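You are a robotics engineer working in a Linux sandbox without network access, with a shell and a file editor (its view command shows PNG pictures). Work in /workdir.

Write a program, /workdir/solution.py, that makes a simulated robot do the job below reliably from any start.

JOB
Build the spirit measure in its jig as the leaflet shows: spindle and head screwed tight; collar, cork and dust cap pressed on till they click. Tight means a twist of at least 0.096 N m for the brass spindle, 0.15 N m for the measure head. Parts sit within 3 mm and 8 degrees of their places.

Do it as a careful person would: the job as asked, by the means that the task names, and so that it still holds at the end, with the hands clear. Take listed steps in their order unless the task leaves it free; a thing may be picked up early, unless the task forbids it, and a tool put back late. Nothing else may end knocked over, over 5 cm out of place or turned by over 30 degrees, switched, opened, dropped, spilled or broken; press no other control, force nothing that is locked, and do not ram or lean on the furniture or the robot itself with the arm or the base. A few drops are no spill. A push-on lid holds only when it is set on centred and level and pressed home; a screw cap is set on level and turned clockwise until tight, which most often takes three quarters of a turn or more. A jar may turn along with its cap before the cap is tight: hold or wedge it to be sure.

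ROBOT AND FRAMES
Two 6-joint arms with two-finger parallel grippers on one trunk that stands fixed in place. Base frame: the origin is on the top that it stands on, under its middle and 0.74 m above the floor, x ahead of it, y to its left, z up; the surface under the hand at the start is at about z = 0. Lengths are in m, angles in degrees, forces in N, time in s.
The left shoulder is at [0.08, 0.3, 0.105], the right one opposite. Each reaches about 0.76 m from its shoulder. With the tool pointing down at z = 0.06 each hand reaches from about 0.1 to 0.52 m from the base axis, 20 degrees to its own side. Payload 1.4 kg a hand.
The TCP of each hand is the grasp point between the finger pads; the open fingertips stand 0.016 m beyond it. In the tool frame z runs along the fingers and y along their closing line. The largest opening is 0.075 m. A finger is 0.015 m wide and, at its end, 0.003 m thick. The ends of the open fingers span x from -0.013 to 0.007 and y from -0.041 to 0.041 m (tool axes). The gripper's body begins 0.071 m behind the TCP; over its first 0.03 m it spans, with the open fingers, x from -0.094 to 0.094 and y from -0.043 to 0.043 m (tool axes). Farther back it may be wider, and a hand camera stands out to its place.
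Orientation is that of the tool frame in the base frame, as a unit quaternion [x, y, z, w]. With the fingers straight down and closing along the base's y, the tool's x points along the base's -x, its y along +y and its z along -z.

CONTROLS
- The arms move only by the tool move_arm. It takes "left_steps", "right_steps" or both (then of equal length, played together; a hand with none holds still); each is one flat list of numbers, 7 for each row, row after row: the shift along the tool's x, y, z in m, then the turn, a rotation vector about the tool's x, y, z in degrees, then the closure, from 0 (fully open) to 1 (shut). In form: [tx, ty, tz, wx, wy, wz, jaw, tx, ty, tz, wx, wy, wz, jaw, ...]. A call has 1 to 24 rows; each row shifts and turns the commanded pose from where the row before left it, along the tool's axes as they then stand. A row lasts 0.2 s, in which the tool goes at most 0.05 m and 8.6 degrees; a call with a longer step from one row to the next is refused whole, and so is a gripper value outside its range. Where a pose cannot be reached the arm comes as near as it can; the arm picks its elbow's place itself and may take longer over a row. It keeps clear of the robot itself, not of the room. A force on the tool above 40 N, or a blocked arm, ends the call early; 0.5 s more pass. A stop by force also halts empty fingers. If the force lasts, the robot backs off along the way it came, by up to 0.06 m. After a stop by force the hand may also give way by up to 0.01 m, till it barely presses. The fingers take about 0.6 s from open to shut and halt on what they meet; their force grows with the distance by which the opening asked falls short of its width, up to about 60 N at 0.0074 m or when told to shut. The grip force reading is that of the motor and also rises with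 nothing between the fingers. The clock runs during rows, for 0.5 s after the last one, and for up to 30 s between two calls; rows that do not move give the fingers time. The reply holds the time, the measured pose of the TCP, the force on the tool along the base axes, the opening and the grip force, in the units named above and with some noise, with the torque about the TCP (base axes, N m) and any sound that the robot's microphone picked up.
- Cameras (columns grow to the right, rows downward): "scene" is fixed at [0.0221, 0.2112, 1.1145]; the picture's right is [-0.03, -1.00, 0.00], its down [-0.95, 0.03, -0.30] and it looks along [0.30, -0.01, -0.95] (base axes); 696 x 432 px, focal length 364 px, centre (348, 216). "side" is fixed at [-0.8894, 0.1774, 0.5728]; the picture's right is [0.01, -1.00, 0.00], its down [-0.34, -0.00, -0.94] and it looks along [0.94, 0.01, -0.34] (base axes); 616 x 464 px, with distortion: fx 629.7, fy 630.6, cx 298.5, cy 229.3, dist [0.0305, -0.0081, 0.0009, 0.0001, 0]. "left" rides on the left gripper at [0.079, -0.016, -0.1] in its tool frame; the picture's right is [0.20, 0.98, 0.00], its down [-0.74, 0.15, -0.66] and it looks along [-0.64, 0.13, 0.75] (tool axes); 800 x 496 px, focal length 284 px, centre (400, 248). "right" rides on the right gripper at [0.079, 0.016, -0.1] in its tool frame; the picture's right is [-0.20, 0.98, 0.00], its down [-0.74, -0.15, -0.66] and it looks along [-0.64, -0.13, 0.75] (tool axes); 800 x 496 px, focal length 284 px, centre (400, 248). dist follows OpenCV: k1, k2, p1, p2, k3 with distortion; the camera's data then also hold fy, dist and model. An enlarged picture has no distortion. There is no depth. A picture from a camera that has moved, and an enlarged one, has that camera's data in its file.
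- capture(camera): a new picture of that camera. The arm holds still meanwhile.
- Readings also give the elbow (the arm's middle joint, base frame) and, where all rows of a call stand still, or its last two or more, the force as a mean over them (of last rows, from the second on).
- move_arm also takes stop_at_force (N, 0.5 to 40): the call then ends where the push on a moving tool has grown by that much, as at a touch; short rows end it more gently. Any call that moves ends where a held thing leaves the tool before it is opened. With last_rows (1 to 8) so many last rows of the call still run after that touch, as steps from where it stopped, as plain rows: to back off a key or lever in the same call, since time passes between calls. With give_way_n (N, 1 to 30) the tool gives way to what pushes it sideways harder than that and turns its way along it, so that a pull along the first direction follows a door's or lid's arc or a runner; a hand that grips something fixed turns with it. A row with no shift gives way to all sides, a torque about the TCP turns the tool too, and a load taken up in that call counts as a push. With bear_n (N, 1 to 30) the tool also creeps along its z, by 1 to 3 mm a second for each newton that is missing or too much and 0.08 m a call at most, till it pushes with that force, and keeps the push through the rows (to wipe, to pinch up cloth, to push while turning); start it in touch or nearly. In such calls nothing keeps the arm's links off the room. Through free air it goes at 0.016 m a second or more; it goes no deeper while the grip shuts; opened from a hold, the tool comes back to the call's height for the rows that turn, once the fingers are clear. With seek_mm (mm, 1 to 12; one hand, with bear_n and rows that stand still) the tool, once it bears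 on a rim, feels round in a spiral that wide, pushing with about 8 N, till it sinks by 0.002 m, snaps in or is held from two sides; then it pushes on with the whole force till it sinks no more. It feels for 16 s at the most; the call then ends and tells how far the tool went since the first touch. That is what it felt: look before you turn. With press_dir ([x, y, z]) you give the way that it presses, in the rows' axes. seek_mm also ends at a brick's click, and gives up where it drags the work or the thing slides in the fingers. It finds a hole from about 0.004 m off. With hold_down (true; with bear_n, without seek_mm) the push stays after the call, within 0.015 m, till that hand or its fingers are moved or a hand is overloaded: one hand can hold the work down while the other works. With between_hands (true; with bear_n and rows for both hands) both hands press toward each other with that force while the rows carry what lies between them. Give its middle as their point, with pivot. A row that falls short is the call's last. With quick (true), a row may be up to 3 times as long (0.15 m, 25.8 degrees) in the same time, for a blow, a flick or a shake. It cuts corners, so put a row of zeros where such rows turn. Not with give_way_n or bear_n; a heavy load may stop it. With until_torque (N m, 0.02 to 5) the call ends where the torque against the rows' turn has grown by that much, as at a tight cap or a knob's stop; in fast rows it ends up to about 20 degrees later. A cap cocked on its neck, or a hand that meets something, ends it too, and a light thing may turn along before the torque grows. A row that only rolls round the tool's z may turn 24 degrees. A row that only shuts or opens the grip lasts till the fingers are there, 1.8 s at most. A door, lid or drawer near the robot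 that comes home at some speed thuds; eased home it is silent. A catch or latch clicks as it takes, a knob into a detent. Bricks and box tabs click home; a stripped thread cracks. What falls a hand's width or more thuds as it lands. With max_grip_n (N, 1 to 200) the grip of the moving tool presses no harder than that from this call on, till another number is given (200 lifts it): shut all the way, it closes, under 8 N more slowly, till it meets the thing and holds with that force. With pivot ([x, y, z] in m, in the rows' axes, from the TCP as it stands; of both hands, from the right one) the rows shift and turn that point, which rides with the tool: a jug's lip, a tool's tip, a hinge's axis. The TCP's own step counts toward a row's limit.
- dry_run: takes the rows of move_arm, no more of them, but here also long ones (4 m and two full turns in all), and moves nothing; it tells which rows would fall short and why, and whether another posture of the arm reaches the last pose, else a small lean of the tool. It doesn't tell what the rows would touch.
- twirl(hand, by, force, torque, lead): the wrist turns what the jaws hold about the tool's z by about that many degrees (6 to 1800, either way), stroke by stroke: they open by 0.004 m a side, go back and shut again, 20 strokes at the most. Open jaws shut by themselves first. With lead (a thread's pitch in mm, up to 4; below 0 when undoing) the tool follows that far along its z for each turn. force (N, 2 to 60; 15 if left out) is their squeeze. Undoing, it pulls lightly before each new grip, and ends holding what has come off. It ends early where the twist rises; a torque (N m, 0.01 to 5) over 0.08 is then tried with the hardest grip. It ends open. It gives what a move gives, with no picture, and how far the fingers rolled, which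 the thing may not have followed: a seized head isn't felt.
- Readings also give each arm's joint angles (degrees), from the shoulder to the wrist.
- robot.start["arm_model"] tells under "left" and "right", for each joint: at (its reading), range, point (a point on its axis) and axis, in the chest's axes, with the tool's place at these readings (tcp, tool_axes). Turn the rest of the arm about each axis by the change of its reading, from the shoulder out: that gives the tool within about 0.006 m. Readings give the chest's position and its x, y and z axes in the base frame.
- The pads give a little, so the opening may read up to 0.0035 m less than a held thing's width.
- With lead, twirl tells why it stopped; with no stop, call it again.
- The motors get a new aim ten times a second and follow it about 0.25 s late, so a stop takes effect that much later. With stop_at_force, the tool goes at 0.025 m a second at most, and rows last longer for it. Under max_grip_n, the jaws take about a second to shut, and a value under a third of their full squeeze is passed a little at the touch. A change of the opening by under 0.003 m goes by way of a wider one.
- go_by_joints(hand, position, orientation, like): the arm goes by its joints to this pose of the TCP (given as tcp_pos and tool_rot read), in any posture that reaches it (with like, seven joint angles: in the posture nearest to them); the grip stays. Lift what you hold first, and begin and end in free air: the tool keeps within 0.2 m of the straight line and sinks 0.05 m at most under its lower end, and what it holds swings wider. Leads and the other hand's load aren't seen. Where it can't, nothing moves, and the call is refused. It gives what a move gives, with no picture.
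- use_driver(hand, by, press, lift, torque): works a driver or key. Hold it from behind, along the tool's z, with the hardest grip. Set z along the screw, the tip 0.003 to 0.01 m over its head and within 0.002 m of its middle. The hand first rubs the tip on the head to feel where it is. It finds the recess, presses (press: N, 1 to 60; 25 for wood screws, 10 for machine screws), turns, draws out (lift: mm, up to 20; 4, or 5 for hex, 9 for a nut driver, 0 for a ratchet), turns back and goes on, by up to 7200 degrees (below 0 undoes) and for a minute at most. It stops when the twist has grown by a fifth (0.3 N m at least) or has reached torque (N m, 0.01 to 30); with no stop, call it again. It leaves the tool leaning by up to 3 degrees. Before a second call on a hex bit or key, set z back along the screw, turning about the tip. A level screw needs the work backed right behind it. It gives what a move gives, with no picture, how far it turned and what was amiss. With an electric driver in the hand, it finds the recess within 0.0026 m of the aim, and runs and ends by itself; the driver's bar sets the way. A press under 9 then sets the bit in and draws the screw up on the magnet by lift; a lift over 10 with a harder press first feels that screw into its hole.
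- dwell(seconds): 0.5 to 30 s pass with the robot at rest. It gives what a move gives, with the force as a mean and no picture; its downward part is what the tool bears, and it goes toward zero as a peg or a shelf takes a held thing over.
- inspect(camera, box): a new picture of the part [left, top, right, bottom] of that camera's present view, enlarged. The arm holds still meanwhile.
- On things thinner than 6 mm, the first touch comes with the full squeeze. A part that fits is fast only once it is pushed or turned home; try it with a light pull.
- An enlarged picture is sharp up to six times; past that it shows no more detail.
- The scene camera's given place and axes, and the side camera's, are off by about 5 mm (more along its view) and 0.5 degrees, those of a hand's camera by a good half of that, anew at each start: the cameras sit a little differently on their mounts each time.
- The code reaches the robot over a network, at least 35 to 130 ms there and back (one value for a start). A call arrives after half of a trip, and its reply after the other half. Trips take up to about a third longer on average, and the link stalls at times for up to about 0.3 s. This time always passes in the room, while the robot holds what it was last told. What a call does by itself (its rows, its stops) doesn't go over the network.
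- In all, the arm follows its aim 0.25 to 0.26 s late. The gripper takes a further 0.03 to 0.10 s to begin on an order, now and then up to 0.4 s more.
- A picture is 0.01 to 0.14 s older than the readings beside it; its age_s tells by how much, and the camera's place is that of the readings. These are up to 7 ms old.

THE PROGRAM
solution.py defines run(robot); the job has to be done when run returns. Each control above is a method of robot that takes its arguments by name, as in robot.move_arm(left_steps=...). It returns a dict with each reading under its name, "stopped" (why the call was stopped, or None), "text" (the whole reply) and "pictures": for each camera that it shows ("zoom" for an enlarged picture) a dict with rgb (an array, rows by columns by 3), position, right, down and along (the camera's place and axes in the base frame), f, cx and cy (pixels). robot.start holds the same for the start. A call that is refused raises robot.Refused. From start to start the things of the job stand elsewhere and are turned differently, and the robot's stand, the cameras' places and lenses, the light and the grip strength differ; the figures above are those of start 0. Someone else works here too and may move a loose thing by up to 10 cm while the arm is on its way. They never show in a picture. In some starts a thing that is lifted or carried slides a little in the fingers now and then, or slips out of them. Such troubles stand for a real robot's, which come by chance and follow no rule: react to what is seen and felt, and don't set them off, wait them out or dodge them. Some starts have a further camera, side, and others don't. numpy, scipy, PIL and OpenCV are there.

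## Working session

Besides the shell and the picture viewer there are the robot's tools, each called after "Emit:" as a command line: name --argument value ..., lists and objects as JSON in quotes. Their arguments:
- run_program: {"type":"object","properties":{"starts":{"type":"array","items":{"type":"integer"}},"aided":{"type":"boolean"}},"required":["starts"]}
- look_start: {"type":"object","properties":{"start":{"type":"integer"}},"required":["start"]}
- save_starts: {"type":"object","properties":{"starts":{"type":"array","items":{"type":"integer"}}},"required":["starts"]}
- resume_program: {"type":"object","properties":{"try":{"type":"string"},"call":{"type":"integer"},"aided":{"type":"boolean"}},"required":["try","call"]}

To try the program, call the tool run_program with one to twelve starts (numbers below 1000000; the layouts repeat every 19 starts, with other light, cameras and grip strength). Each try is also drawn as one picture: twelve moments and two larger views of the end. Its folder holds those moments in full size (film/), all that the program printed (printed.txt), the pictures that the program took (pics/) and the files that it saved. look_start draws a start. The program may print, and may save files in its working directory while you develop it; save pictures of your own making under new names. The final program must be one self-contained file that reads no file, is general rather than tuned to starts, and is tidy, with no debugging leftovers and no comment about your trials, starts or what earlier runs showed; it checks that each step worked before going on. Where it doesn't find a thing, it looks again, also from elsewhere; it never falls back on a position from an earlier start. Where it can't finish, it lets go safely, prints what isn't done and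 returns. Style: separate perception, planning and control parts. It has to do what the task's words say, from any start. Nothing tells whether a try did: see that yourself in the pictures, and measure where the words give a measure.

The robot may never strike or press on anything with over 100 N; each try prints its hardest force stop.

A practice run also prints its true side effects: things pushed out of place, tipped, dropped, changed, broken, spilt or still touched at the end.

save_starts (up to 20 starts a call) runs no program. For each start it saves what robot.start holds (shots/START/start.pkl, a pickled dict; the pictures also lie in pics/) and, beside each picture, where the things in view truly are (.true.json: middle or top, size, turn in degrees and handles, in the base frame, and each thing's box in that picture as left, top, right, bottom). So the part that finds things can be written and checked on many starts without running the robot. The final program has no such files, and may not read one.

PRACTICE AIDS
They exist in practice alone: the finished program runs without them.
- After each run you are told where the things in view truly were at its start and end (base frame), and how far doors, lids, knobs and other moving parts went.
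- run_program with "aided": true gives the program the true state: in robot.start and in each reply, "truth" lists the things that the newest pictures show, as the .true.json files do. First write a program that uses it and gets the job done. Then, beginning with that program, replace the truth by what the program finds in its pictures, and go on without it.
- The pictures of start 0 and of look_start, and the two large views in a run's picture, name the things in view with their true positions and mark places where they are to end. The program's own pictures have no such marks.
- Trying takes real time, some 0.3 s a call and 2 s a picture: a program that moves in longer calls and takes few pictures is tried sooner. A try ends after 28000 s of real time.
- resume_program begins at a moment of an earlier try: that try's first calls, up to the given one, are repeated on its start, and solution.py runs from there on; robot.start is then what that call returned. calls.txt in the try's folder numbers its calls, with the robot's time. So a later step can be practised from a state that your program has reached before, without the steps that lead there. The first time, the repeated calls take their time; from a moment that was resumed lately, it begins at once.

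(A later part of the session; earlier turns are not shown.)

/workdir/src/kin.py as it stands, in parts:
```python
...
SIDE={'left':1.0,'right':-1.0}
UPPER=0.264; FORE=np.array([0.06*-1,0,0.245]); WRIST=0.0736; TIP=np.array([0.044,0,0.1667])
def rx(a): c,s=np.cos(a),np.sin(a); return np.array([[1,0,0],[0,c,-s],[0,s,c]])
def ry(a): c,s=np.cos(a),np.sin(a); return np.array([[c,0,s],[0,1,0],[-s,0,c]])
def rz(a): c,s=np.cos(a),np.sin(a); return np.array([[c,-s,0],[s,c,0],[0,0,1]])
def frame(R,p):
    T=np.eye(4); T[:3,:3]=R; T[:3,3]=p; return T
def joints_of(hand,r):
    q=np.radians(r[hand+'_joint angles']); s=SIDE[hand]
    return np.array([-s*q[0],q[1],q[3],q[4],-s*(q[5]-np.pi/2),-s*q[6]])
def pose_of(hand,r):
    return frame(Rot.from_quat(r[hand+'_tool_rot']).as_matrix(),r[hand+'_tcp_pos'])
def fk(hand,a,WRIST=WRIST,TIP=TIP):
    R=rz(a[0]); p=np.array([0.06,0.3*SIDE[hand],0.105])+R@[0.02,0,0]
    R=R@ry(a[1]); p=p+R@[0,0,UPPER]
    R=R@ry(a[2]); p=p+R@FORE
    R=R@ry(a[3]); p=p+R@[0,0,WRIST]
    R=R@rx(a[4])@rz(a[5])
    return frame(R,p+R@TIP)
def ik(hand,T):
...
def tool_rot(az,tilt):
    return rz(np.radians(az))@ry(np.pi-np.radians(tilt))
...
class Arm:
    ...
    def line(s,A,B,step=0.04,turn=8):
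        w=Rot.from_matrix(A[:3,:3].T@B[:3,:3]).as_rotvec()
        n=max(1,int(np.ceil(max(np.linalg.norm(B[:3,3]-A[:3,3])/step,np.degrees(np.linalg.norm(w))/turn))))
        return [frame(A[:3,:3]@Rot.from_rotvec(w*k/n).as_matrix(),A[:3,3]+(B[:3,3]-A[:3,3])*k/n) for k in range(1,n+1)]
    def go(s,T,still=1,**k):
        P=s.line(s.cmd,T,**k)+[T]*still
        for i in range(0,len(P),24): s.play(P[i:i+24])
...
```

View /workdir/tmp/a.png

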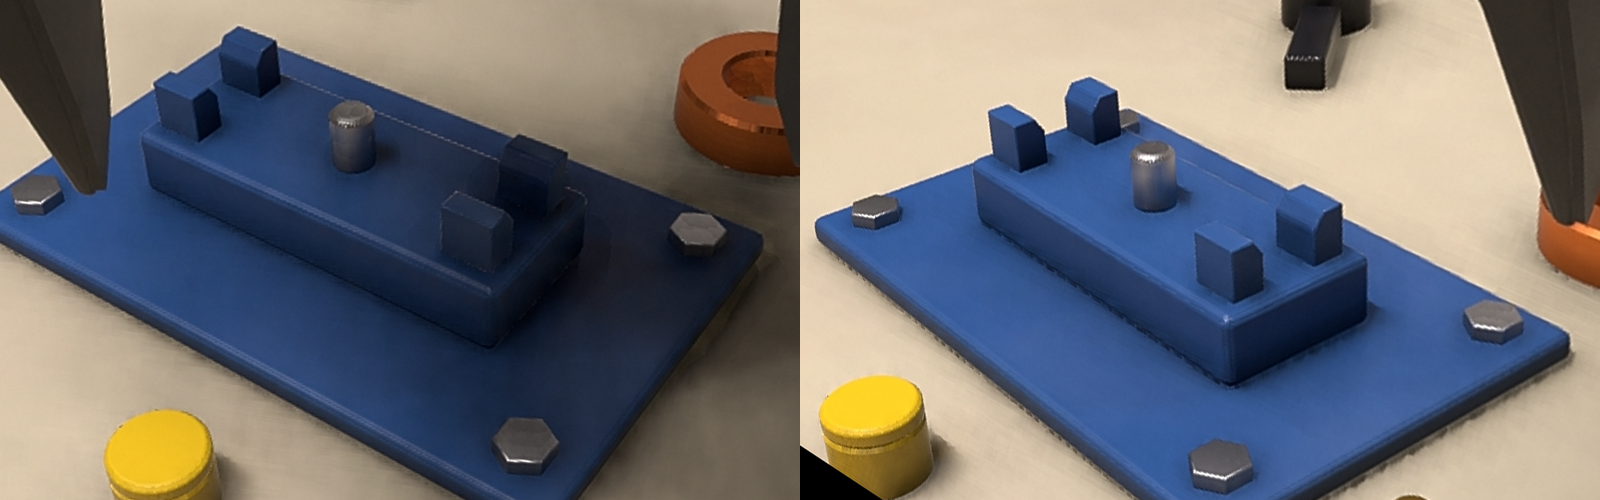

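```bash
cd /workdir; cat > src/vis0.py <<'EOF'
def inv(T):
    R=T[:3,:3].T; return frame(R,-R@T[:3,3])
def apply(T,P): return np.asarray(P)@T[:3,:3].T+T[:3,3]
def cam_pose(p):
    U,_,V=np.linalg.svd(np.stack([p['right'],p['down'],p['along']],1)); return frame(U@V,p['position'])
def pix(p,C): return C[...,:2]/C[...,2:]*p['f']+[p['cx'],p['cy']]
def twist(x): return frame(Rot.from_rotvec(x[3:]).as_matrix(),x[:3])
JIG=dict(hx=.065,hy=.040,h=.004,rho=.001,bx=.055,by=.030,br=.005,bh=.007,pr=.004,p0=.018,p1=.029)
def jig_edges(eye,g=JIG):
    P=[];T=[];O=[]
    def seg(a,b,o,n):
        for t in (np.arange(n)+.5)/n: P.append(a+(b-a)*t); T.append((b-a)/np.linalg.norm(b-a)); O.append(o)
    up=np.array([0,0,1.])
    for o,d,half in (([1,0,0],g['hx'],g['hy']),([-1,0,0],g['hx'],g['hy']),([0,1,0],g['hy'],g['hx']),([0,-1,0],g['hy'],g['hx'])):
        o=np.array(o,float); t=np.cross(up,o); near=eye@o>d
        c=o*(d-g['rho'])+up*(g['rho'] if near else g['h']-g['rho'])
        n=np.cross(t,eye-c); n/=np.linalg.norm(n); n*=np.sign(n@o)
        c=c+n*g['rho']; seg(c-t*(half-.003),c+t*(half-.003),n,int(half*800))
    for sx in(-1,1):
        for sy in(-1,1):
            c=np.array([sx*g['bx'],sy*g['by'],0])
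            for k in range(6):
                a=np.radians(60*k); o=np.array([np.cos(a),np.sin(a),0]); t=np.cross(up,o)
                m=c+o*g['br']*.866; near=(eye-m)@o>0
                m=m+up*(g['h'] if near else g['bh'])
                seg(m-t*g['br']*.35,m+t*g['br']*.35,-o,3)
    t=np.cross(up,eye); t/=np.linalg.norm(t)
    for s in(-1,1): seg(s*t*g['pr']+up*(g['p0']+.001),s*t*g['pr']+up*(g['p1']-.002),-s*t,6)
    return np.array(P),np.array(T),np.array(O)
def normals(p,X,P,T,O):
    u=pix(p,apply(X,P)); t=pix(p,apply(X,P+T*1e-4))-u; t/=np.linalg.norm(t,axis=1,keepdims=True)
    n=np.stack([-t[:,1],t[:,0]],1); n*=np.sign(((pix(p,apply(X,P+O*1e-4))-u)*n).sum(1))[:,None]
    return u,n
def profiles(img,u,n,s):
    q=(u[:,None]+n[:,None]*s[None,:,None]-0.5).astype(np.float32)
    return cv2.remap(img,q[...,0],q[...,1],cv2.INTER_LINEAR,borderMode=cv2.BORDER_CONSTANT,borderValue=(np.nan,)*4)
def jacobian(p,X,P,n):
    C=apply(X,P); z=C[:,2]
    g=np.stack([n[:,0]/z,n[:,1]/z,-(n*C[:,:2]).sum(1)/z**2],1)*p['f']@X[:3,:3]
    return np.hstack([g,np.cross(P,g)])
def fit_jig(p,X,g=JIG,reaches=(50,25,12,6,4,3),ret=False):
    rgb=p['rgb'].astype(np.float32)
    blue=cv2.GaussianBlur(rgb[...,2]-rgb[...,0],(0,0),1.0)
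    ratio=cv2.GaussianBlur((rgb[...,2]-rgb[...,0])/(rgb[...,2]+rgb[...,0]+10),(0,0),1.0)
    for it,L in enumerate(reaches):
        P,T,O=jig_edges(inv(X)[:3,3],g)
        if L>12: k=P[:,2]<g['h']+1e-4; k&=(abs(P[:,0])>g['hx']-.002)|(abs(P[:,1])>g['hy']-.002); P,T,O=P[k],T[k],O[k]
        u,n=normals(p,X,P,T,O); s=np.arange(-L-3,L+3.1,.5)
        a=profiles(blue,u,n,s); b=profiles(ratio,u,n,s)
        d=np.nan_to_num(a[:,4:-8]-a[:,8:-4]); e=np.nan_to_num(b[:,:-12]-b[:,12:]); ins=np.nan_to_num(b[:,:-12])
        sc=d*(e>.15)*(ins>.2); k=np.clip(sc.argmax(1),1,sc.shape[1]-2); i=np.arange(len(k))
        y0,y1,y2=d[i,k-1],d[i,k],d[i,k+1]; ok=(sc[i,k]>4)&(y1>=y0)&(y1>=y2)
        r=s[6:-6][k]+.25*(y0-y2)/np.minimum(y0-2*y1+y2,-1e-6)
        J=jacobian(p,X,P,n); x=np.zeros(6)
        for c in (L,L/2,L/4,L/6,L/6):
            w=ok/(1+((r-J@x)/c)**2)**2
            x=np.linalg.solve(J.T@(J*w[:,None])+np.diag([1e3]*3+[30]*3),J.T@(w*r))
        res=r-J@x; good=ok&(abs(res)<1.5)
        if ret and it==len(reaches)-1: return X@twist(x),good,u+n*r[:,None],n,res
        X=X@twist(x)
    return X,good.mean(),np.sqrt((res[good]**2).mean())
EOF
cat > tmp/cal1.py <<'EOF'
exec(open('src/kin.py').read()); exec(open('src/vis0.py').read())
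from scipy.optimize import least_squares
D=[]
for s in (4,23,42):
    L=pickle.load(open(f'runs/005_start{s}/log.pkl','rb'))
    for a,b in zip(L[:-1],L[1:]):
        if 'pic' in b: D.append((s,a,b['pic']))
J=frame(rz(np.pi/2),[0.316,-0.052,0])
g=dict(JIG)
Xs=[inv(cam_pose(p))@J for s,a,p in D]
for rep in range(3):
    obs=[]
    for i,(s,a,p) in enumerate(D):
        X,good,uo,n,res=fit_jig(p,Xs[i],g,ret=True,**({} if rep==0 else dict(reaches=(6,4,3)))); Xs[i]=X; obs.append((good,uo,n))
        if rep==0: print('%.2f/%.2f'%(good.mean(),res[good].std()),end=' ')
    keys=['hy','h','rho','bx','by','br','bh','pr']
    H=np.zeros((len(keys),)*2); bb=np.zeros(len(keys)); rr=[]
    for (s,a,p),X,(good,uo,n) in zip(D,Xs,obs):
        eye=inv(X)[:3,3]; P=jig_edges(eye,g)[0]
        if len(P)!=len(good) or good.mean()<.5: continue
        u=pix(p,apply(X,P)); r=((uo-u)*n).sum(1)[good]; Jx=jacobian(p,X,P,n)[good]
        Jg=np.stack([(((pix(p,apply(X,jig_edges(eye,{**g,k:g[k]+1e-7})[0]))-u)*n).sum(1)/1e-7)[good] for k in keys],1)
        Q=np.eye(len(r))-Jx@np.linalg.pinv(Jx); H+=Jg.T@Q@Jg; bb+=Jg.T@Q@r; rr.append(r.std())
    dx=np.linalg.solve(H,bb)
    for k,d in zip(keys,dx): g[k]+=d
    print('\n',{k:round(float(v)*1000,2) for k,v in g.items()},np.mean(rr))
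pickle.dump((D,Xs),open('tmp/cal1.pkl','wb'))
for (s,a,p),X in list(zip(D,Xs))[:36]:
    E=cam_pose(p)@X
    print(s,np.degrees(joints_of('right',a['r'])),(E[:3,3]-J[:3,3])*1000,Rot.from_matrix(E[:3,:3]@J[:3,:3].T).as_rotvec(degrees=True))
EOF
python3 tmp/cal1.py
```

```text
0.90/0.42 0.86/0.41 0.72/0.44 0.81/0.43 0.78/0.42 0.82/0.43 0.76/0.31 0.80/0.38 0.87/0.49 0.77/0.41 0.84/0.51 0.90/0.47 0.93/0.45 0.86/0.52 0.61/0.30 0.88/0.38 0.83/0.41 0.88/0.42 0.82/0.37 0.77/0.37 0.74/0.46 0.77/0.34 0.77/0.38 0.79/0.36 0.63/0.29 0.71/0.32 0.77/0.46 0.77/0.37 0.77/0.41 0.82/0.42 0.86/0.44 0.79/0.43 0.62/0.37 0.86/0.42 0.79/0.35 0.86/0.43 0.87/0.41 0.84/0.35 0.78/0.48 0.79/0.40 0.79/0.44 0.84/0.47 0.77/0.28 0.77/0.31 0.85/0.51 0.80/0.44 0.84/0.49 0.88/0.46 0.93/0.47 0.86/0.50 0.64/0.30 0.89/0.41 0.82/0.40 0.88/0.42 
 {'hx': 65.0, 'hy': 39.98, 'h': 5.88, 'rho': 2.34, 'bx': 55.26, 'by': 30.12, 'br': 5.14, 'bh': 8.3, 'pr': 3.95, 'p0': 18.0, 'p1': 29.0} 0.40957516365167085

 {'hx': 65.0, 'hy': 39.96, 'h': 6.31, 'rho': 2.61, 'bx': 55.32, 'by': 30.17, 'br': 5.17, 'bh': 8.56, 'pr': 3.92, 'p0': 18.0, 'p1': 29.0} 0.2987668236181091

 {'hx': 65.0, 'hy': 39.96, 'h': 6.43, 'rho': 2.69, 'bx': 55.32, 'by': 30.17, 'br': 5.18, 'bh': 8.62, 'pr': 3.93, 'p0': 18.0, 'p1': 29.0} 0.29138155886155387
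4 [43.9 20.8 85.3 73.1 -0.7 -0.7] [-1.42  8.88  5.62] [ 0.48 -0.3   5.03]
4 [ 44.    1.3 103.2  61.8  -0.5  -0.5] [ 1.21 11.4   6.5 ] [ 0.13 -1.63  4.7 ]
4 [ 44.1 -16.6 121.6  46.6  -0.2  -0.2] [ 2.59 10.64  8.41] [-0.53 -2.58  4.08]
4 [ 44.  -19.9 111.5  58.   -0.2  -0.3] [2.38 7.1  6.71] [-1.19 -2.17  3.84]
4 [ 41.2   8.6  98.   64.   -4.6 -31.7] [0.29 9.66 5.47] [ 0.17 -1.41  4.85]
4 [ 44.1  18.1  88.7  71.9  -1.4 -58.2] [-1.91  9.27  5.61] [ 0.02 -0.67  5.43]
4 [ 44.3  18.1  88.7  71.9  -1.2 -88.1] [-1.62  9.77  5.39] [ 0.41 -0.7   5.48]
4 [ 34.3   5.9  99.3  65.1 -15.4 -54.8] [ 2.51 10.83  6.64] [ 0.21 -2.16  4.21]
4 [52.6  7.6 98.6 62.5  0.2  7.1] [ 2.09 13.44  7.62] [ 0.31 -1.15  4.47]
4 [35.5  7.5 99.  62.4 -0.5 -7.7] [-2.53  6.08  4.56] [-0.14 -1.09  4.94]
4 [46.9  8.2 98.  64.1  4.3 31.4] [-0.61  9.74  6.25] [-0.08 -0.91  4.58]
4 [43.9 17.9 88.9 71.7  1.  58.1] [-1.73  9.13  5.51] [0.74 0.01 4.54]
4 [43.8 17.9 88.9 71.8  0.9 88. ] [-1.    8.86  5.64] [ 0.88 -0.37  4.44]
4 [53.5  5.6 99.3 65.  15.  54.5] [-1.74 11.2   6.98] [-0.49 -0.6   5.15]
4 [ 44.6   3.1 107.3  68.9   0.9   1.2] [-6.9  13.75  5.64] [ 0.59 -0.11  5.16]
4 [44.3 20.7 85.  72.8  0.8  0.5] [-1.85  7.3   5.47] [0.41 0.1  4.85]
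4 [44.3 28.6 82.6 70.2  0.8  0.5] [0.88 8.51 5.28] [ 0.94 -0.15  4.8 ]
4 [44.3 22.8 83.4 72.8  0.8  0.5] [-1.38  7.6   5.78] [ 0.58 -0.01  4.86]
23 [43.9 20.4 85.8 73.1 -0.8 -0.9] [ 0.24 12.88  0.58] [ 0.66 -0.6   4.88]
23 [ 44.    1.5 102.8  61.9  -0.6  -0.7] [ 3.12 15.74  2.74] [ 0.27 -1.65  4.67]
23 [ 44.1 -16.7 121.7  46.4  -0.3  -0.4] [ 5.24 15.1   5.1 ] [-0.39 -2.73  4.03]
23 [ 44.  -19.9 111.7  57.8  -0.3  -0.4] [ 6.46 13.81  5.19] [-0.78 -2.44  3.88]
23 [ 41.2   8.4  98.1  64.   -4.6 -31.7] [-0.62 14.07  1.64] [ 0.37 -1.39  4.74]
23 [ 44.1  17.8  88.9  71.8  -1.3 -58.3] [-5.66 12.15  0.62] [ 0.21 -0.53  5.26]
23 [ 44.3  17.8  88.9  71.9  -1.2 -88.3] [-6.6  10.27  0.6 ] [ 0.49 -0.74  5.25]
23 [ 34.4   5.8  99.3  64.9 -15.3 -54.7] [-0.21 14.97  2.94] [ 0.38 -2.1   4.26]
23 [52.5  7.5 99.1 62.3  0.3  7. ] [ 3.91 18.53  3.87] [ 0.64 -1.28  4.69]
23 [35.6  7.5 99.  62.3 -0.3 -7.4] [-0.51 10.53  0.53] [ 0.05 -1.33  4.72]
23 [46.9  8.2 97.9 64.1  4.2 31.3] [ 3.43 12.93  2.58] [ 0.04 -1.    4.66]
23 [44.1 17.9 88.9 71.9  1.2 58.2] [2.96 9.26 0.89] [ 0.72 -0.33  4.55]
23 [43.7 17.9 88.9 72.   1.  88.1] [3.86 7.02 1.07] [ 0.76 -0.54  4.62]
23 [53.7  5.7 99.5 64.9 15.2 54.4] [ 3.8  12.49  4.28] [-0.28 -0.78  4.96]
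23 [ 44.3   3.  107.6  68.4   1.    1.2] [-4.67 17.25  1.18] [ 0.77 -0.32  4.93]
23 [44.2 20.4 85.6 72.3  0.9  0.7] [-0.5  11.85  0.58] [ 0.61 -0.17  4.86]
23 [44.2 28.4 83.3 69.5  0.9  0.7] [ 1.34 11.87  0.49] [ 1.09 -0.38  4.8 ]
23 [44.1 22.9 83.3 72.8  0.9  0.7] [ 0.29 11.3   1.15] [ 0.78 -0.3   4.82]
```

```bash
cd /workdir; cat > tmp/cal2.py <<'EOF'
exec(open('src/kin.py').read()); exec(open('src/vis0.py').read())
from scipy.optimize import least_squares
D,Xs=pickle.load(open('tmp/cal1.pkl','rb'))
def nominal_mount(hand):
    sg=-SIDE[hand]
    return cam_pose(dict(position=[0.079,0.016*sg,-0.1],right=[-.2*sg,.98,0],down=[-.74,-.15*sg,-.66],along=[-.64,-.13*sg,.75]))
def chain(hand,a):
    R=rz(a[0]); p=np.array([0.06,0.3*SIDE[hand],0.105]); pts=[p]; ax=[R[:,2]]; p=p+R@[0.02,0,0]; Rs=[R]
    R=R@ry(a[1]); pts.append(p); ax.append(R[:,1]); Rs.append(R); p=p+R@[0,0,UPPER]
    R=R@ry(a[2]); pts.append(p); ax.append(R[:,1]); Rs.append(R); p=p+R@FORE
    R=R@ry(a[3]); pts.append(p); ax.append(R[:,1]); Rs.append(R); p=p+R@[0,0,WRIST]
    R=R@rx(a[4]); pts.append(p); ax.append(R[:,0]); Rs.append(R)
    R=R@rz(a[5]); pts.append(p); ax.append(R[:,2]); Rs.append(R)
    return np.array(pts),np.array(ax),Rs
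MASS=[0,1.24,.85,.46,.35,.9]; COM=np.array([[0,0,0],[0,0,.13],[-.055,0,.12],[-.02,0,.06],[0,0,0],[0.01,0,.08]])
def grav(hand,a):
    pts,ax,Rs=chain(hand,a); c=[pts[i]+Rs[i]@COM[i] for i in range(6)]
    return np.array([sum(ax[j]@np.cross(c[i]-pts[j],[0,0,-9.81*MASS[i]]) for i in range(j,6)) for j in range(6)])
if __name__=='__main__':
  for s0 in (4,23,42):
    S=[(a,p,X) for (s,a,p),X in zip(D,Xs) if s==s0]
    M=np.mean([inv(fk('right',joints_of('right',a['r'])))@cam_pose(p) for a,p,X in S],0); M=cam_pose(dict(position=M[:3,3],right=M[:3,0],down=M[:3,1],along=M[:3,2]))
    Q=[ik('right',cam_pose(p)@inv(M)) for a,p,X in S]
    G=[grav('right',q) for q in Q]; Sg=[np.sign(ik('right',a['cmd'])-q) for (a,p,X),q in zip(S,Q)]
    for name,use in (('offs',0),('+grav',1),('+back',2)):
        def res(x):
            J=frame(rz(np.pi/2+x[2]),[0.316+x[0],-0.052+x[1],0]); out=[]
            for (a,p,X),q,g,sg in zip(S,Q,G,Sg):
                qq=q+x[3:9]+(use>0)*x[15:21]*g+(use>1)*x[21:27]*sg
                E=inv(J)@fk('right',qq)@twist(x[9:15])@M@X
                out+=list(E[:3,3]*1000)+list(Rot.from_matrix(E[:3,:3]).as_rotvec(degrees=True)*2)
            return np.concatenate([out,x[:2]/.003*.3,[x[2]/.005*.3],x[3:9]/.05*.3,x[9:12]/.003*.3,x[12:15]/.01*.3,x[15:]/.05*.3])
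        o=least_squares(res,np.zeros(27)); x=o.x; r=o.fun[:6*len(S)].reshape(-1,6)
        print(s0,name,'rms',r.std(0)/[1,1,1,2,2,2],'jig',x[:2]*1000,'off',np.degrees(x[3:9]),'mount',x[9:12]*1000,np.degrees(x[12:15]))
        if use: print('     comp',np.degrees(x[15:21]),'back',np.degrees(x[21:27]))
  print(np.array(G))
EOF
python3 tmp/cal2.py
```

```text
4 offs rms [0.77 0.91 0.51 0.28 0.2  0.33] jig [-4.27  5.54] off [-0.09  0.23  2.53 -1.74 -0.02  4.96] mount [-0.06  0.13 -6.8 ] [ 0.16 -0.3   0.19]
4 +grav rms [0.68 0.61 0.54 0.28 0.19 0.33] jig [-3.5   6.04] off [-0.12 -0.12  0.27 -1.39 -0.02  4.92] mount [-0.09  0.15 -4.79] [ 0.16 -0.26  0.19]
     comp [ 0.    0.05  0.32  0.13 -1.8   1.83] back [0. 0. 0. 0. 0. 0.]
4 +back rms [0.41 0.36 0.39 0.18 0.18 0.14] jig [-2.84  4.98] off [-0.35 -0.17  1.28 -0.85 -0.04  4.64] mount [ 0.09  0.14 -2.53] [ 0.13 -0.24  0.18]
     comp [-0.    0.05  0.06  0.34 -1.82  0.03] back [-0.18 -0.    0.01 -0.15 -0.26 -0.29]
23 offs rms [0.67 0.99 0.54 0.25 0.19 0.23] jig [-3.95  4.85] off [-0.18  0.43  2.03 -1.34 -0.12  4.73] mount [  3.96  -2.2  -10.7 ] [ 0.25 -0.09  0.25]
23 +grav rms [0.57 0.54 0.62 0.21 0.16 0.23] jig [-3.8   4.55] off [-0.23 -0.19  1.47 -0.54 -0.12  4.66] mount [ 4.32 -2.22 -5.82] [ 0.25 -0.09  0.25]
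     comp [-0.    0.05 -0.05  0.72 -0.97  0.87] back [0. 0. 0. 0. 0. 0.]
23 +back rms [0.5  0.37 0.56 0.15 0.14 0.14] jig [-4.05  3.49] off [-0.33 -0.52  2.34 -0.1  -0.13  4.52] mount [ 4.57 -2.19 -3.76] [ 0.24 -0.08  0.24]
     comp [ 0.    0.07 -0.24  0.93 -0.92 -0.15] back [-0.06 -0.01  0.01 -0.1  -0.13 -0.15]
42 offs rms [0.68 0.96 0.47 0.24 0.18 0.24] jig [-3.82  6.3 ] off [-0.21  0.27  2.18 -1.36 -0.08  5.13] mount [-0.46  0.21 -8.07] [0.37 0.21 0.2 ]
42 +grav rms [0.61 0.46 0.53 0.21 0.14 0.23] jig [-3.94  5.74] off [-0.26 -0.34  2.58 -0.7  -0.08  5.06] mount [-0.12  0.19 -3.68] [0.37 0.2  0.2 ]
     comp [ 0.    0.04 -0.19  0.81 -1.07  0.79] back [0. 0. 0. 0. 0. 0.]
42 +back rms [0.52 0.31 0.45 0.13 0.15 0.13] jig [-3.26  5.01] off [-0.44 -0.37  3.04 -0.41 -0.1   4.84] mount [-0.08  0.17 -2.54] [0.35 0.21 0.19]
     comp [ 0.    0.04 -0.31  0.9  -1.3  -0.15] back [-0.15 -0.03 -0.01 -0.09 -0.22 -0.17]
[[ 0.    8.21  5.35  0.03  0.01 -0.  ]
 [ 0.    5.96  5.76  0.45  0.01 -0.  ]
 [ 0.    3.9   6.22  0.9   0.   -0.  ]
 [ 0.    3.34  6.11  0.95  0.   -0.  ]
 [ 0.    6.87  5.64  0.32  0.01  0.  ]
 [ 0.    7.94  5.41  0.09 -0.06  0.  ]
 [ 0.    7.99  5.45  0.14 -0.07  0.  ]
 [ 0.    6.5   5.68  0.37  0.11 -0.  ]
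 [ 0.    6.75  5.68  0.36  0.01 -0.  ]
 [ 0.    6.79  5.68  0.36 -0.01  0.  ]
 [ 0.    6.85  5.64  0.33 -0.01 -0.  ]
 [ 0.    7.97  5.4   0.08  0.06 -0.  ]
 [ 0.    8.02  5.44  0.12  0.08 -0.  ]
 [ 0.    6.52  5.67  0.35 -0.11  0.  ]
 [ 0.    5.78  5.34  0.03 -0.01  0.  ]
 [ 0.    8.25  5.36  0.04 -0.01  0.  ]
 [ 0.    9.15  5.25 -0.04 -0.01  0.  ]
 [ 0.    8.54  5.35  0.04 -0.01  0.  ]]
```

```bash
cd /workdir; cat > tmp/kp.py <<'EOF'
exec(open('tmp/cal2.py').read().split("if __name__")[0])
for s in (4,23,42):
    L=[e for e in pickle.load(open(f'runs/005_start{s}/log.pkl','rb')) if 'path' in e]
    E=[];Tq=[]
    for e in L:
        r=e['r']; q=joints_of('right',r); pts,ax,_=chain('right',q); p=np.array(r['right_tcp_pos'])
        J=np.vstack([np.cross(ax,p-pts).T,ax.T])
        Tq.append(J.T@np.r_[r['right_wrist_force'],r['right_wrist_torque']]); E.append(q-ik('right',e['cmd']))
    E=np.array(E);Tq=np.array(Tq)
    print(s,(E*Tq).sum(0)/(E*E).sum(0))
    if s==4: print(np.hstack([np.degrees(E),Tq]))
EOF
python3 tmp/kp.py
```

```text
4 [ 47.52 -43.67 142.54 -37.25  -0.51  11.93]
[[-0.43  0.   -0.61  1.46 -0.25  0.99 -0.33 -0.46 -1.15 -0.45  0.15  0.02]
 [-0.19 -1.08  1.22 -0.94 -0.7  -0.7  -0.06  0.84  2.57  1.7   0.03 -0.08]
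 [-0.09  0.31 -0.81  1.8  -0.5  -0.5  -0.01 -0.75 -1.86 -0.97 -0.03 -0.08]
 [ 0.01  0.53 -0.92  1.99 -0.2  -0.2   0.04 -0.63 -2.01 -1.13 -0.01 -0.04]
 [-0.09  0.32  0.67 -1.39 -0.2  -0.3   0.08  0.77  1.12  0.16 -0.04 -0.  ]
 [ 0.24 -0.84  1.23 -1.38  0.85  1.03  0.42  0.77  2.65  1.75 -0.22  0.3 ]
 [-0.54 -1.05  0.89 -1.14 -1.4   1.25 -0.62  1.16  2.94  1.82 -0.14  0.38]
 [-0.43 -0.6   0.28 -0.98 -1.2   1.26 -0.47  0.39  1.1   0.68 -0.06  0.24]
 [ 0.23  1.47 -1.05  1.66  0.87 -1.47  0.14 -0.73 -2.91 -2.05  0.04 -0.38]
 [-0.35 -1.13  0.93 -1.21 -1.33 -1.63 -0.19  0.74  2.56  1.7   0.07 -0.23]
 [ 0.27 -1.23  1.33 -1.31  1.03  1.03  0.06  0.92  2.5   1.44 -0.02  0.15]
 [-0.32 -1.24  1.23 -1.28 -1.15 -1.33 -0.3   0.98  2.9   1.83  0.17 -0.3 ]
 [ 0.36 -1.25  1.09 -1.34  1.   -1.35  0.88  1.06  2.92  1.9   0.   -0.38]
 [ 0.35 -0.8   0.48 -1.08  0.9  -1.36  0.48  0.51  1.51  0.97  0.11 -0.3 ]
 [-0.61  1.17 -1.05  1.56 -1.27  1.17 -0.01 -0.79 -2.63 -1.68 -0.1   0.3 ]
 [ 0.51  0.97 -0.82 -0.85  0.9   1.2   0.25 -0.22 -1.52 -1.35 -0.09  0.18]
 [ 0.21 -1.18  0.92 -1.24  0.8   0.5   0.13  1.13  3.19  2.1   0.01  0.09]
 [ 0.21 -1.03  0.68  1.75  0.8   0.5   0.35  1.23  2.8   1.96 -0.06  0.12]
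 [ 0.21  0.92 -0.68 -1.24  0.8   0.5   0.28 -0.82 -2.28 -1.67 -0.03  0.11]]
23 [ 47.21 -38.13 121.28 -38.6   -0.04  11.37]
42 [ 47.12 -41.88 121.42 -35.94   0.01  11.35]
```

```bash
cd /workdir; cat > tmp/kp.py <<'EOF'
exec(open('tmp/cal2.py').read().split("if __name__")[0])
for s in (4,23,42):
    L=[e for e in pickle.load(open(f'runs/005_start{s}/log.pkl','rb')) if 'path' in e]
    A=[];W=[]
    for e in L[1:]:
        r=e['r']; q=joints_of('right',r); pts,ax,_=chain('right',q); p=np.array(r['right_tcp_pos'])
        J=np.vstack([np.cross(ax,p-pts).T,ax.T])
        E=q-ik('right',e['cmd'])
        A.append(np.linalg.inv(J.T)*E); W.append(np.r_[r['right_wrist_force'],r['right_wrist_torque']])
    A=np.array(A);W=np.array(W)
    k=np.linalg.lstsq(A[:,:3].reshape(-1,6),W[:,:3].ravel(),rcond=None)[0]; print(s,'force fit',k,(A[:,:3]@k-W[:,:3]).std(0))
    k2=np.linalg.lstsq(A[:,3:].reshape(-1,6),W[:,3:].ravel(),rcond=None)[0]; print(s,'torque fit',k2,(A[:,3:]@k2-W[:,3:]).std(0))
    if s==4: print(np.hstack([W,A@[80,80,80,10,10,10]]))
EOF
python3 tmp/kp.py
```

```text
4 force fit [48.87 48.82 47.61  3.46 -6.44  3.55] [0.78 0.59 0.73]
4 torque fit [ 0.43 -2.24  2.39  4.51  6.5   3.22] [0.04 0.03 0.03]
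[[ -5.6   -6.    -3.1    0.13  -0.07   0.07 -10.49 -11.51  -6.75   2.73  -2.41   0.05]
 [  3.3    2.8    3.5   -0.05   0.14   0.08   4.94   3.64   5.67  -1.16   1.49   0.12]
 [  3.2    3.1    3.4   -0.12   0.11   0.04   4.5    4.14   6.35  -1.54   1.64   0.06]
 [ -0.2    0.2   -3.9    0.11  -0.13   0.01   0.46  -0.78  -4.8    0.59  -0.39   0.1 ]
 [ -7.    -3.7   -3.2    0.02  -0.17  -0.08 -10.43  -6.53  -7.15   1.75  -2.76  -0.16]
 [ -5.5   -6.4   -4.     0.2    0.    -0.08  -7.89  -9.68  -5.03   2.4   -2.01   0.15]
 [ -1.9   -2.8   -1.5    0.17  -0.01  -0.09  -3.23  -4.64  -1.96   1.29  -0.87   0.  ]
 [  6.9    5.2    3.2   -0.18   0.01   0.09  12.19   7.15   6.61  -2.3    3.09   0.75]
 [ -3.5   -6.6   -3.1    0.16   0.02   0.16  -5.11 -10.87  -5.49   2.85  -1.38   0.25]
 [ -5.7   -3.3   -3.9    0.04  -0.19  -0.1  -13.02  -7.    -7.58   1.83  -3.42  -0.14]
 [ -4.3   -6.8   -3.9    0.15  -0.01   0.09  -7.87 -12.1   -7.08   3.16  -2.07   0.2 ]
 [ -7.2   -4.9   -3.6   -0.02  -0.17   0.09 -11.27  -9.86  -6.15   2.53  -2.76  -0.25]
 [ -3.7   -2.8   -1.9    0.01  -0.19   0.09  -6.33  -5.11  -3.     1.38  -1.66  -0.1 ]
 [  4.4    5.9    3.6   -0.06   0.22  -0.06   8.31   9.36   6.64  -2.43   2.5   -0.6 ]
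 [  2.5    4.5    0.1    0.01  -0.22  -0.11   4.59   9.11   2.88  -1.94   0.98  -0.1 ]
 [ -7.5   -6.4   -4.     0.    -0.18  -0.07 -10.64  -8.99  -5.46   2.13  -2.63  -0.01]
 [ -6.6   -4.7   -2.3   -0.22   0.01  -0.07  -8.46  -6.95  -1.15   1.36  -1.82  -0.01]
 [  4.2    5.5    2.1   -0.02  -0.17  -0.07   6.62   7.91   2.5   -1.73   1.33  -0.07]]
23 force fit [39.4  54.09 32.11  8.72 12.15  5.96] [0.92 0.96 0.66]
23 torque fit [ 4.46 -0.46 -0.43  5.08  5.76  3.43] [0.04 0.02 0.03]
42 force fit [48.95 49.64 34.43  7.44 -2.93  3.79] [1.21 1.15 0.78]
42 torque fit [ 8.31 -0.55 -0.59  5.33  5.    3.41] [0.04 0.04 0.04]
```

```bash
cd /workdir; cat > tmp/kp.py <<'EOF'
exec(open('tmp/cal2.py').read().split("if __name__")[0])
for s in (4,23,42):
    L=[e for e in pickle.load(open(f'runs/005_start{s}/log.pkl','rb')) if 'path' in e]
    Js=[];W=[];Es=[]
    for e in L[1:]:
        r=e['r']; q=joints_of('right',r); pts,ax,_=chain('right',q); p=np.array(r['right_tcp_pos'])
        Js.append(np.vstack([np.cross(ax,p-pts).T,ax.T]))
        Es.append(q-ik('right',e['cmd'])); W.append(np.r_[r['right_wrist_force'],r['right_wrist_torque']])
    W=np.array(W)
    def pred(x,mode):
        o=[]
        for J,E in zip(Js,Es):
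            t=x[:6]*E
            if mode==0: o.append(np.linalg.solve(J@J.T+np.diag([x[6]**2]*3+[x[7]**2]*3),J@t))
            if mode==1:
                F=np.linalg.solve(J[:3]@J[:3].T+np.eye(3)*x[6]**2,J[:3]@t); M=np.linalg.lstsq(J[3:,3:].T,t[3:],rcond=None)[0]; o.append(np.r_[F,M])
            if mode==2:
                F=np.linalg.lstsq(J[:3,:3].T,t[:3],rcond=None)[0]; M=np.linalg.lstsq(J[3:,3:].T,t[3:],rcond=None)[0]; o.append(np.r_[F,M])
        return np.array(o)
    for mode in range(3):
        o=least_squares(lambda x:((pred(x,mode)-W)/[.5,.5,.5,.02,.02,.02]).ravel(),[80,80,80,10,10,10,.02,.5]); print(s,mode,o.x,(pred(o.x,mode)-W).std(0))
EOF
python3 tmp/kp.py
```

```text
4 0 [ 24.73  71.37 371.47  37.72  34.12  31.64  -0.28   2.02] [1.38 1.33 1.49 0.04 0.05 0.03]
4 1 [ 63.11  -7.85 185.05   5.4    6.74   4.    -0.     0.5 ] [2.01 2.   1.15 0.02 0.02 0.02]
4 2 [ 44.63 -35.18 133.32   5.67   6.75   3.92   0.02   0.5 ] [1.81 1.77 1.31 0.02 0.02 0.02]
23 0 [ 40.14  75.56 329.91  39.64  36.13  32.71   0.29   2.08] [1.37 1.57 1.25 0.04 0.04 0.03]
23 1 [ 47.34  -2.89 163.09   5.13   6.81   4.03  -0.     0.5 ] [1.98 2.28 0.9  0.02 0.02 0.02]
23 2 [ 42.71 -26.95 109.24   5.38   6.86   3.95   0.02   0.5 ] [1.88 2.19 1.31 0.02 0.02 0.02]
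42 0 [ 28.34  59.45 312.49  34.91  27.78  27.39   0.28   1.79] [1.8  1.52 1.37 0.04 0.04 0.04]
42 1 [ 50.67 -22.3  162.13   5.34   6.5    4.2    0.     0.5 ] [2.43 2.37 1.51 0.03 0.02 0.03]
42 2 [ 46.84 -31.8  110.55   5.66   6.53   4.11   0.02   0.5 ] [2.07 1.86 1.25 0.03 0.02 0.03]
```

```bash
cd /workdir; cat > tmp/exp3.py <<'EOF'
def run(robot):
    H=('left','right'); rng=np.random.default_rng(1)
    A={h:Arm(robot,h) for h in H}; log=[]
    A['right'].go(frame(tool_rot(20,10),[0.36,-0.2,0.12])); A['left'].go(frame(tool_rot(-10,20),[0.38,0.25,0.14]))
    q0={h:ik(h,A[h].cmd) for h in H}
    def play(tag,Q):
        kw={}
        for h in H:
            rows=[];T=A[h].cmd
            for dq in Q:
                P=fk(h,q0[h]+np.radians(dq)); D=np.linalg.inv(T)@P; T=P
                rows+= list(D[:3,3])+list(Rot.from_matrix(D[:3,:3]).as_rotvec(degrees=True))+[0]
            A[h].cmd=T; kw[h+'_steps']=[float(x) for x in rows]
        r=robot.move_arm(**kw); log.append((tag,np.array(Q),{k:v for k,v in r.items() if k not in('pictures','text')}))
    one=np.array([1,1,-1,1,1,1.]); Z=one*0
    play('z',[Z])
    for k in range(1,21): play('stair',[one*.15*k])
    for k in range(1,31): play('stair',[one*(3-.15*k)])
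    c=one*0
    for k in range(12):
        play('go',[c+one*2*(-1)**k,c+one*2*(-1)**k]); play('wait',[c+one*2*(-1)**k])
    for k in range(6):
        c=rng.uniform(-2,2,6)
        play('dither',[c+one*(-1)**j*a for j,a in enumerate(np.linspace(2.2,1.0,7))]+[c]); 
    for k in range(6):
        c=rng.uniform(-2,2,6)
        play('dither2',[c+one*(-1)**(j//2)*a for j,a in enumerate(np.repeat(np.linspace(1.8,1.0,6),2))]+[c]); 
    for k in range(40):
        q=np.degrees(joints_of('right',log[-1][2])-q0['right'])
        a=rng.uniform(1.0,2.4,6)*rng.choice([-1,1],6)*[.5,1,1,1,1,1]
        play('pulse',[q+a,q+a,q] if k%2 else [q+a,q])
    pickle.dump((q0,log),open('log.pkl','wb'))
EOF
cat src/kin.py tmp/exp3.py > solution.py
```

```text
(no output)
```

Emit:
run_program --starts '[8,10]'

```text
start 8: the program ran to its end; ended at 149 s after 129 calls; force stops 0; side effects: none; picture: runs/007_start8/film.png
truly, at the start (base frame, m): push bar middle [0.411, 0.01, 0.025], turned 139.0 degrees; return spring middle [0.434, -0.114, 0.009], turned 131.0 degrees; chrome housing middle [0.251, 0.225, 0.011], turned 67.0 degrees; red seal middle [0.399, 0.128, 0.015], turned -92.0 degrees; sight tube middle [0.187, -0.12, 0.017], turned 14.0 degrees; green seal middle [0.401, 0.202, 0.015], turned -92.0 degrees; brass spindle middle [0.19, 0.205, 0.027], turned 38.0 degrees; measure head middle [0.234, -0.456, 0.031], turned 140.0 degrees; copper collar middle [0.423, -0.327, 0.006], turned -104.0 degrees; tapered cork middle [0.293, -0.374, 0.014], turned -109.0 degrees; dust cap middle [0.319, -0.293, 0.007], turned 119.0 degrees; seal rest middle [0.4, 0.165, 0.006], turned -92.0 degrees; leaflet middle [0.604, -0.114, 0.133], turned -88.0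 degrees
truly, at the end (base frame, m): push bar middle [0.411, 0.01, 0.025], turned 139.0 degrees; return spring middle [0.434, -0.114, 0.009], turned 131.0 degrees; chrome housing middle [0.251, 0.225, 0.011], turned 67.0 degrees; red seal middle [0.399, 0.128, 0.015], turned -92.0 degrees; sight tube middle [0.187, -0.12, 0.017], turned 14.0 degrees; green seal middle [0.401, 0.202, 0.015], turned -92.0 degrees; brass spindle middle [0.19, 0.205, 0.027], turned 38.0 degrees; measure head middle [0.234, -0.456, 0.031], turned 140.0 degrees; copper collar middle [0.423, -0.327, 0.006], turned -104.0 degrees; tapered cork middle [0.293, -0.374, 0.014], turned -109.0 degrees; dust cap middle [0.319, -0.293, 0.007], turned 119.0 degrees; seal rest middle [0.4, 0.165, 0.006], turned -92.0 degrees; leaflet middle [0.604, -0.114, 0.133], turned -88.0 degrees

start 10: the program ran to its end; ended at 146 s after 129 calls; force stops 0; side effects: none; picture: runs/007_start10/film.png
truly, at the start (base frame, m): push bar middle [0.218, -0.357, 0.025], turned -73.0 degrees; return spring middle [0.404, 0.162, 0.009], turned -85.0 degrees; chrome housing middle [0.21, 0.226, 0.011], turned -29.0 degrees; red seal middle [0.346, 0.093, 0.015], turned -88.0 degrees; sight tube middle [0.464, -0.295, 0.017], turned 138.0 degrees; green seal middle [0.343, 0.167, 0.015], turned -88.0 degrees; brass spindle middle [0.401, -0.033, 0.027], turned -157.0 degrees; measure head middle [0.147, -0.149, 0.031], turned 172.0 degrees; copper collar middle [0.352, -0.261, 0.006], turned 18.0 degrees; tapered cork middle [0.386, -0.406, 0.014], turned 23.0 degrees; dust cap middle [0.242, -0.234, 0.007], turned 70.0 degrees; seal rest middle [0.345, 0.13, 0.006], turned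 -88.0 degrees; leaflet middle [0.625, -0.06, 0.133], turned -89.0 degrees
truly, at the end (base frame, m): push bar middle [0.218, -0.357, 0.025], turned -73.0 degrees; return spring middle [0.404, 0.162, 0.009], turned -85.0 degrees; chrome housing middle [0.21, 0.226, 0.011], turned -29.0 degrees; red seal middle [0.346, 0.093, 0.015], turned -88.0 degrees; sight tube middle [0.464, -0.295, 0.017], turned 138.0 degrees; green seal middle [0.343, 0.167, 0.015], turned -88.0 degrees; brass spindle middle [0.401, -0.033, 0.027], turned -157.0 degrees; measure head middle [0.147, -0.149, 0.031], turned 172.0 degrees; copper collar middle [0.352, -0.261, 0.006], turned 18.0 degrees; tapered cork middle [0.386, -0.406, 0.014], turned 23.0 degrees; dust cap middle [0.242, -0.234, 0.007], turned 70.0 degrees; seal rest middle [0.345, 0.13, 0.006], turned -88.0 degrees; leaflet middle [0.625, -0.06, 0.133], turned -89.0 degrees
```

```bash
cd /workdir; python3 -c "import matplotlib; print(matplotlib.__version__)"; cat > tmp/j1.py <<'EOF'
exec(open('tmp/cal2.py').read().split("if __name__")[0])
import glob
def fine(h,r):
    q=joints_of(h,r); pts,ax,_=chain(h,q); T=fk(h,q); P=pose_of(h,r)
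    J=np.vstack([np.cross(ax,T[:3,3]-pts).T/1e-4,ax.T/6e-4,np.eye(6)/5e-4])
    e=np.r_[(P[:3,3]-T[:3,3])/1e-4,Rot.from_matrix(P[:3,:3]@T[:3,:3].T).as_rotvec()/6e-4,np.zeros(6)]
    return q+np.linalg.lstsq(J,e,rcond=None)[0]
def plot(series,W=1500,Hh=170):
    im=np.full((Hh*len(series),W,3),255,np.uint8)
    for i,S in enumerate(series):
        lo=min(s.min() for s in S);hi=max(s.max() for s in S)
        for y in range(int(np.ceil(lo)),int(hi)+1):
            v=int(i*Hh+Hh-5-(y-lo)/(hi-lo)*(Hh-10)); cv2.line(im,(0,v),(W,v),(150,150,150) if y==0 else (220,220,220))
        for s,c in zip(S,[(0,0,0),(0,0,255),(255,0,0),(0,160,0),(200,0,200)]):
            P=np.stack([np.arange(len(s))*W/len(s)+3,i*Hh+Hh-5-(s-lo)/(hi-lo)*(Hh-10)],1).astype(np.int32)
            cv2.polylines(im,[P],False,c,1,cv2.LINE_AA)
            for p in P: cv2.circle(im,tuple(map(int,p)),2,c,-1)
    cv2.imwrite('tmp/a.png',im)
if __name__=='__main__':
    D=[]
    for f in sorted(glob.glob('runs/007_*/log.pkl')):
        q0,log=pickle.load(open(f,'rb'))
        for h in ('right','left'): D.append((np.array([np.degrees(fine(h,r)-q0[h]) for t,Q,r in log]),log,h))
    C=np.array([Q[-1] for t,Q,r in D[0][1]])
    plot([[C[:87,j]]+[d[0][:87,j] for d in D] for j in range(6)])
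    for d in D: print('dither err',(d[0][75:81]-C[75:81]).mean(0),(d[0][75:81]-C[75:81]).std(0),(d[0][81:87]-C[81:87]).mean(0),(d[0][81:87]-C[81:87]).std(0))
    for j in range(6):
      for par in(0,1):
        o=[]
        for q,log,h in D[:1]:
            for k in range(87+par,127,2): o.append((log[k][1][0,j]-q[k-1,j],q[k,j]-q[k-1,j]))
        print(j,par,' '.join('%.1f:%.2f'%x for x in sorted(o)))
EOF
python3 tmp/j1.py
```

```text
dither err [ 0.17  0.19  0.35 -0.28  0.18  0.11] [0.07 0.6  0.22 0.37 0.4  0.29] [-0.12  0.29  0.42 -0.22  0.18  0.04] [0.05 0.09 0.11 0.1  0.08 0.08]
dither err [ 0.01  0.2   0.06 -0.06 -0.06  0.01] [0.09 0.43 0.31 0.58 0.34 0.18] [-0.11  0.08  0.34  0.03 -0.05 -0.19] [0.1  0.08 0.08 0.11 0.08 0.06]
dither err [ 0.06  0.07  0.35 -0.06 -0.05 -0.08] [0.03 0.53 0.15 0.38 0.42 0.19] [-0.25 -0.02  0.52 -0.2   0.02 -0.15] [0.16 0.14 0.15 0.08 0.07 0.14]
dither err [ 0.14  0.17  0.17 -0.04  0.14  0.1 ] [0.05 0.65 0.37 0.56 0.35 0.19] [-0.15  0.23  0.23  0.1   0.02 -0.11] [0.16 0.15 0.17 0.13 0.07 0.2 ]
0 0 -1.2:-0.12 -1.2:-0.11 -1.1:-0.23 -1.0:-0.15 -1.0:-0.10 -1.0:-0.10 -0.8:-0.03 -0.8:-0.07 -0.8:-0.06 -0.6:-0.07 -0.6:0.01 -0.6:0.04 0.5:0.09 0.6:0.11 0.6:-0.03 1.0:-0.05 1.0:0.04 1.0:0.00 1.1:0.01 1.2:0.13
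0 1 -1.1:-0.36 -1.1:-0.48 -1.0:-0.14 -1.0:-0.29 -1.0:-0.23 -0.9:0.16 -0.8:-0.21 -0.7:-0.06 -0.7:0.15 0.6:0.22 0.6:-0.05 0.7:0.17 0.8:0.20 0.9:0.19 0.9:-0.05 1.0:0.26 1.0:0.54 1.0:-0.02 1.1:0.45 1.1:0.39
1 0 -2.2:0.00 -2.1:-0.07 -2.0:-0.00 -1.9:-0.06 -1.4:-0.01 -1.3:0.06 -1.2:-0.01 -1.1:-0.00 -1.0:0.02 1.3:-0.02 1.3:0.00 1.3:0.01 1.3:-0.00 1.6:0.02 1.6:-0.02 1.6:0.03 1.6:0.17 1.7:0.01 2.0:0.00 2.1:0.27
1 1 -2.1:-0.23 -2.1:-0.18 -1.9:-0.01 -1.9:-0.03 -1.9:-0.18 -1.9:0.01 -1.8:0.01 -1.5:0.00 -1.4:0.01 -1.4:0.01 -1.1:-0.01 1.2:0.04 1.4:0.06 1.4:0.02 1.4:0.10 1.4:0.10 1.4:0.04 1.7:0.31 1.7:0.47 2.1:0.84
2 0 -2.4:-0.49 -2.2:-0.07 -2.2:-0.01 -1.8:0.03 -1.8:-0.09 -1.8:-0.10 -1.7:-0.03 -1.5:0.08 -1.5:-0.03 -1.4:0.02 -1.3:-0.04 -1.2:0.03 1.2:0.01 1.4:0.05 1.4:0.07 1.4:0.15 1.5:0.03 1.9:0.02 1.9:0.28 2.0:0.37
2 1 -1.9:-0.68 -1.7:-0.20 -1.6:-0.04 -1.4:-0.05 -1.4:-0.09 -1.3:0.00 -1.3:-0.04 -1.2:-0.03 1.0:0.21 1.1:0.51 1.1:0.43 1.4:0.41 1.5:0.39 1.6:0.82 1.8:0.89 1.8:1.19 2.0:1.11 2.0:1.11 2.1:0.89 2.3:1.22
3 0 -2.3:-0.48 -2.3:-0.46 -2.2:-0.45 -2.2:-0.38 -2.1:-0.38 -2.0:-0.44 -1.5:-0.09 -1.4:-0.13 -1.1:-0.21 -1.1:-0.07 1.0:-0.03 1.0:-0.01 1.1:-0.06 1.1:-0.00 1.4:-0.00 1.4:0.00 1.6:0.09 1.7:-0.04 1.8:0.12 2.2:0.14
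3 1 -2.2:-1.00 -2.1:-0.57 -2.0:-0.73 -1.8:-0.65 -1.7:-0.70 -1.5:-0.37 -1.4:-0.35 -1.4:-0.39 -1.3:-0.30 -1.3:-0.32 -1.2:-0.15 -1.1:-0.04 1.1:-0.00 1.1:0.01 1.4:0.08 1.5:0.23 1.6:0.14 1.9:0.24 2.2:0.77 2.2:0.68
4 0 -2.3:-0.31 -2.3:-0.16 -2.3:-0.18 -2.2:-0.16 -2.1:-0.27 -2.0:-0.16 -1.4:-0.00 -1.3:-0.04 -1.1:-0.12 -1.1:-0.10 -1.0:0.09 -1.0:0.00 1.2:0.09 1.4:0.09 1.5:0.06 1.6:0.05 1.6:0.04 1.7:0.02 1.7:0.05 2.1:0.25
4 1 -1.8:-0.27 -1.7:-0.33 -1.7:-0.18 -1.5:-0.10 -1.5:-0.02 -1.2:0.01 -1.2:-0.07 -1.1:0.00 1.1:0.02 1.1:0.06 1.2:0.17 1.5:0.25 1.6:0.23 1.7:0.29 1.8:0.24 1.9:0.37 1.9:0.36 2.1:0.77 2.2:0.67 2.4:0.93
5 0 -2.4:-0.43 -2.3:-0.22 -2.3:-0.37 -2.1:-0.05 -1.9:-0.10 -1.8:-0.21 -1.8:-0.02 -1.6:-0.09 -1.2:-0.01 -1.2:-0.03 -1.1:-0.00 -1.1:-0.04 -1.0:-0.00 1.1:0.02 1.4:0.03 1.8:0.27 1.9:0.08 2.3:0.44 2.3:0.09 2.4:0.28
5 1 -2.3:-0.94 -2.2:-0.62 -2.2:-0.89 -2.0:-0.66 -2.0:-0.57 -1.7:-0.37 -1.5:-0.51 -1.5:-0.32 -1.3:-0.13 -1.1:-0.01 -1.1:-0.11 -1.1:0.05 -1.0:0.01 1.0:0.17 1.3:0.41 1.4:0.25 1.8:0.42 1.8:0.43 1.8:0.54 2.1:0.62Traceback (most recent call last):
  File "<string>", line 1, in <module>
    import matplotlib; print(matplotlib.__version__)
    ^^^^^^^^^^^^^^^^^
ModuleNotFoundError: No module named 'matplotlib'
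```

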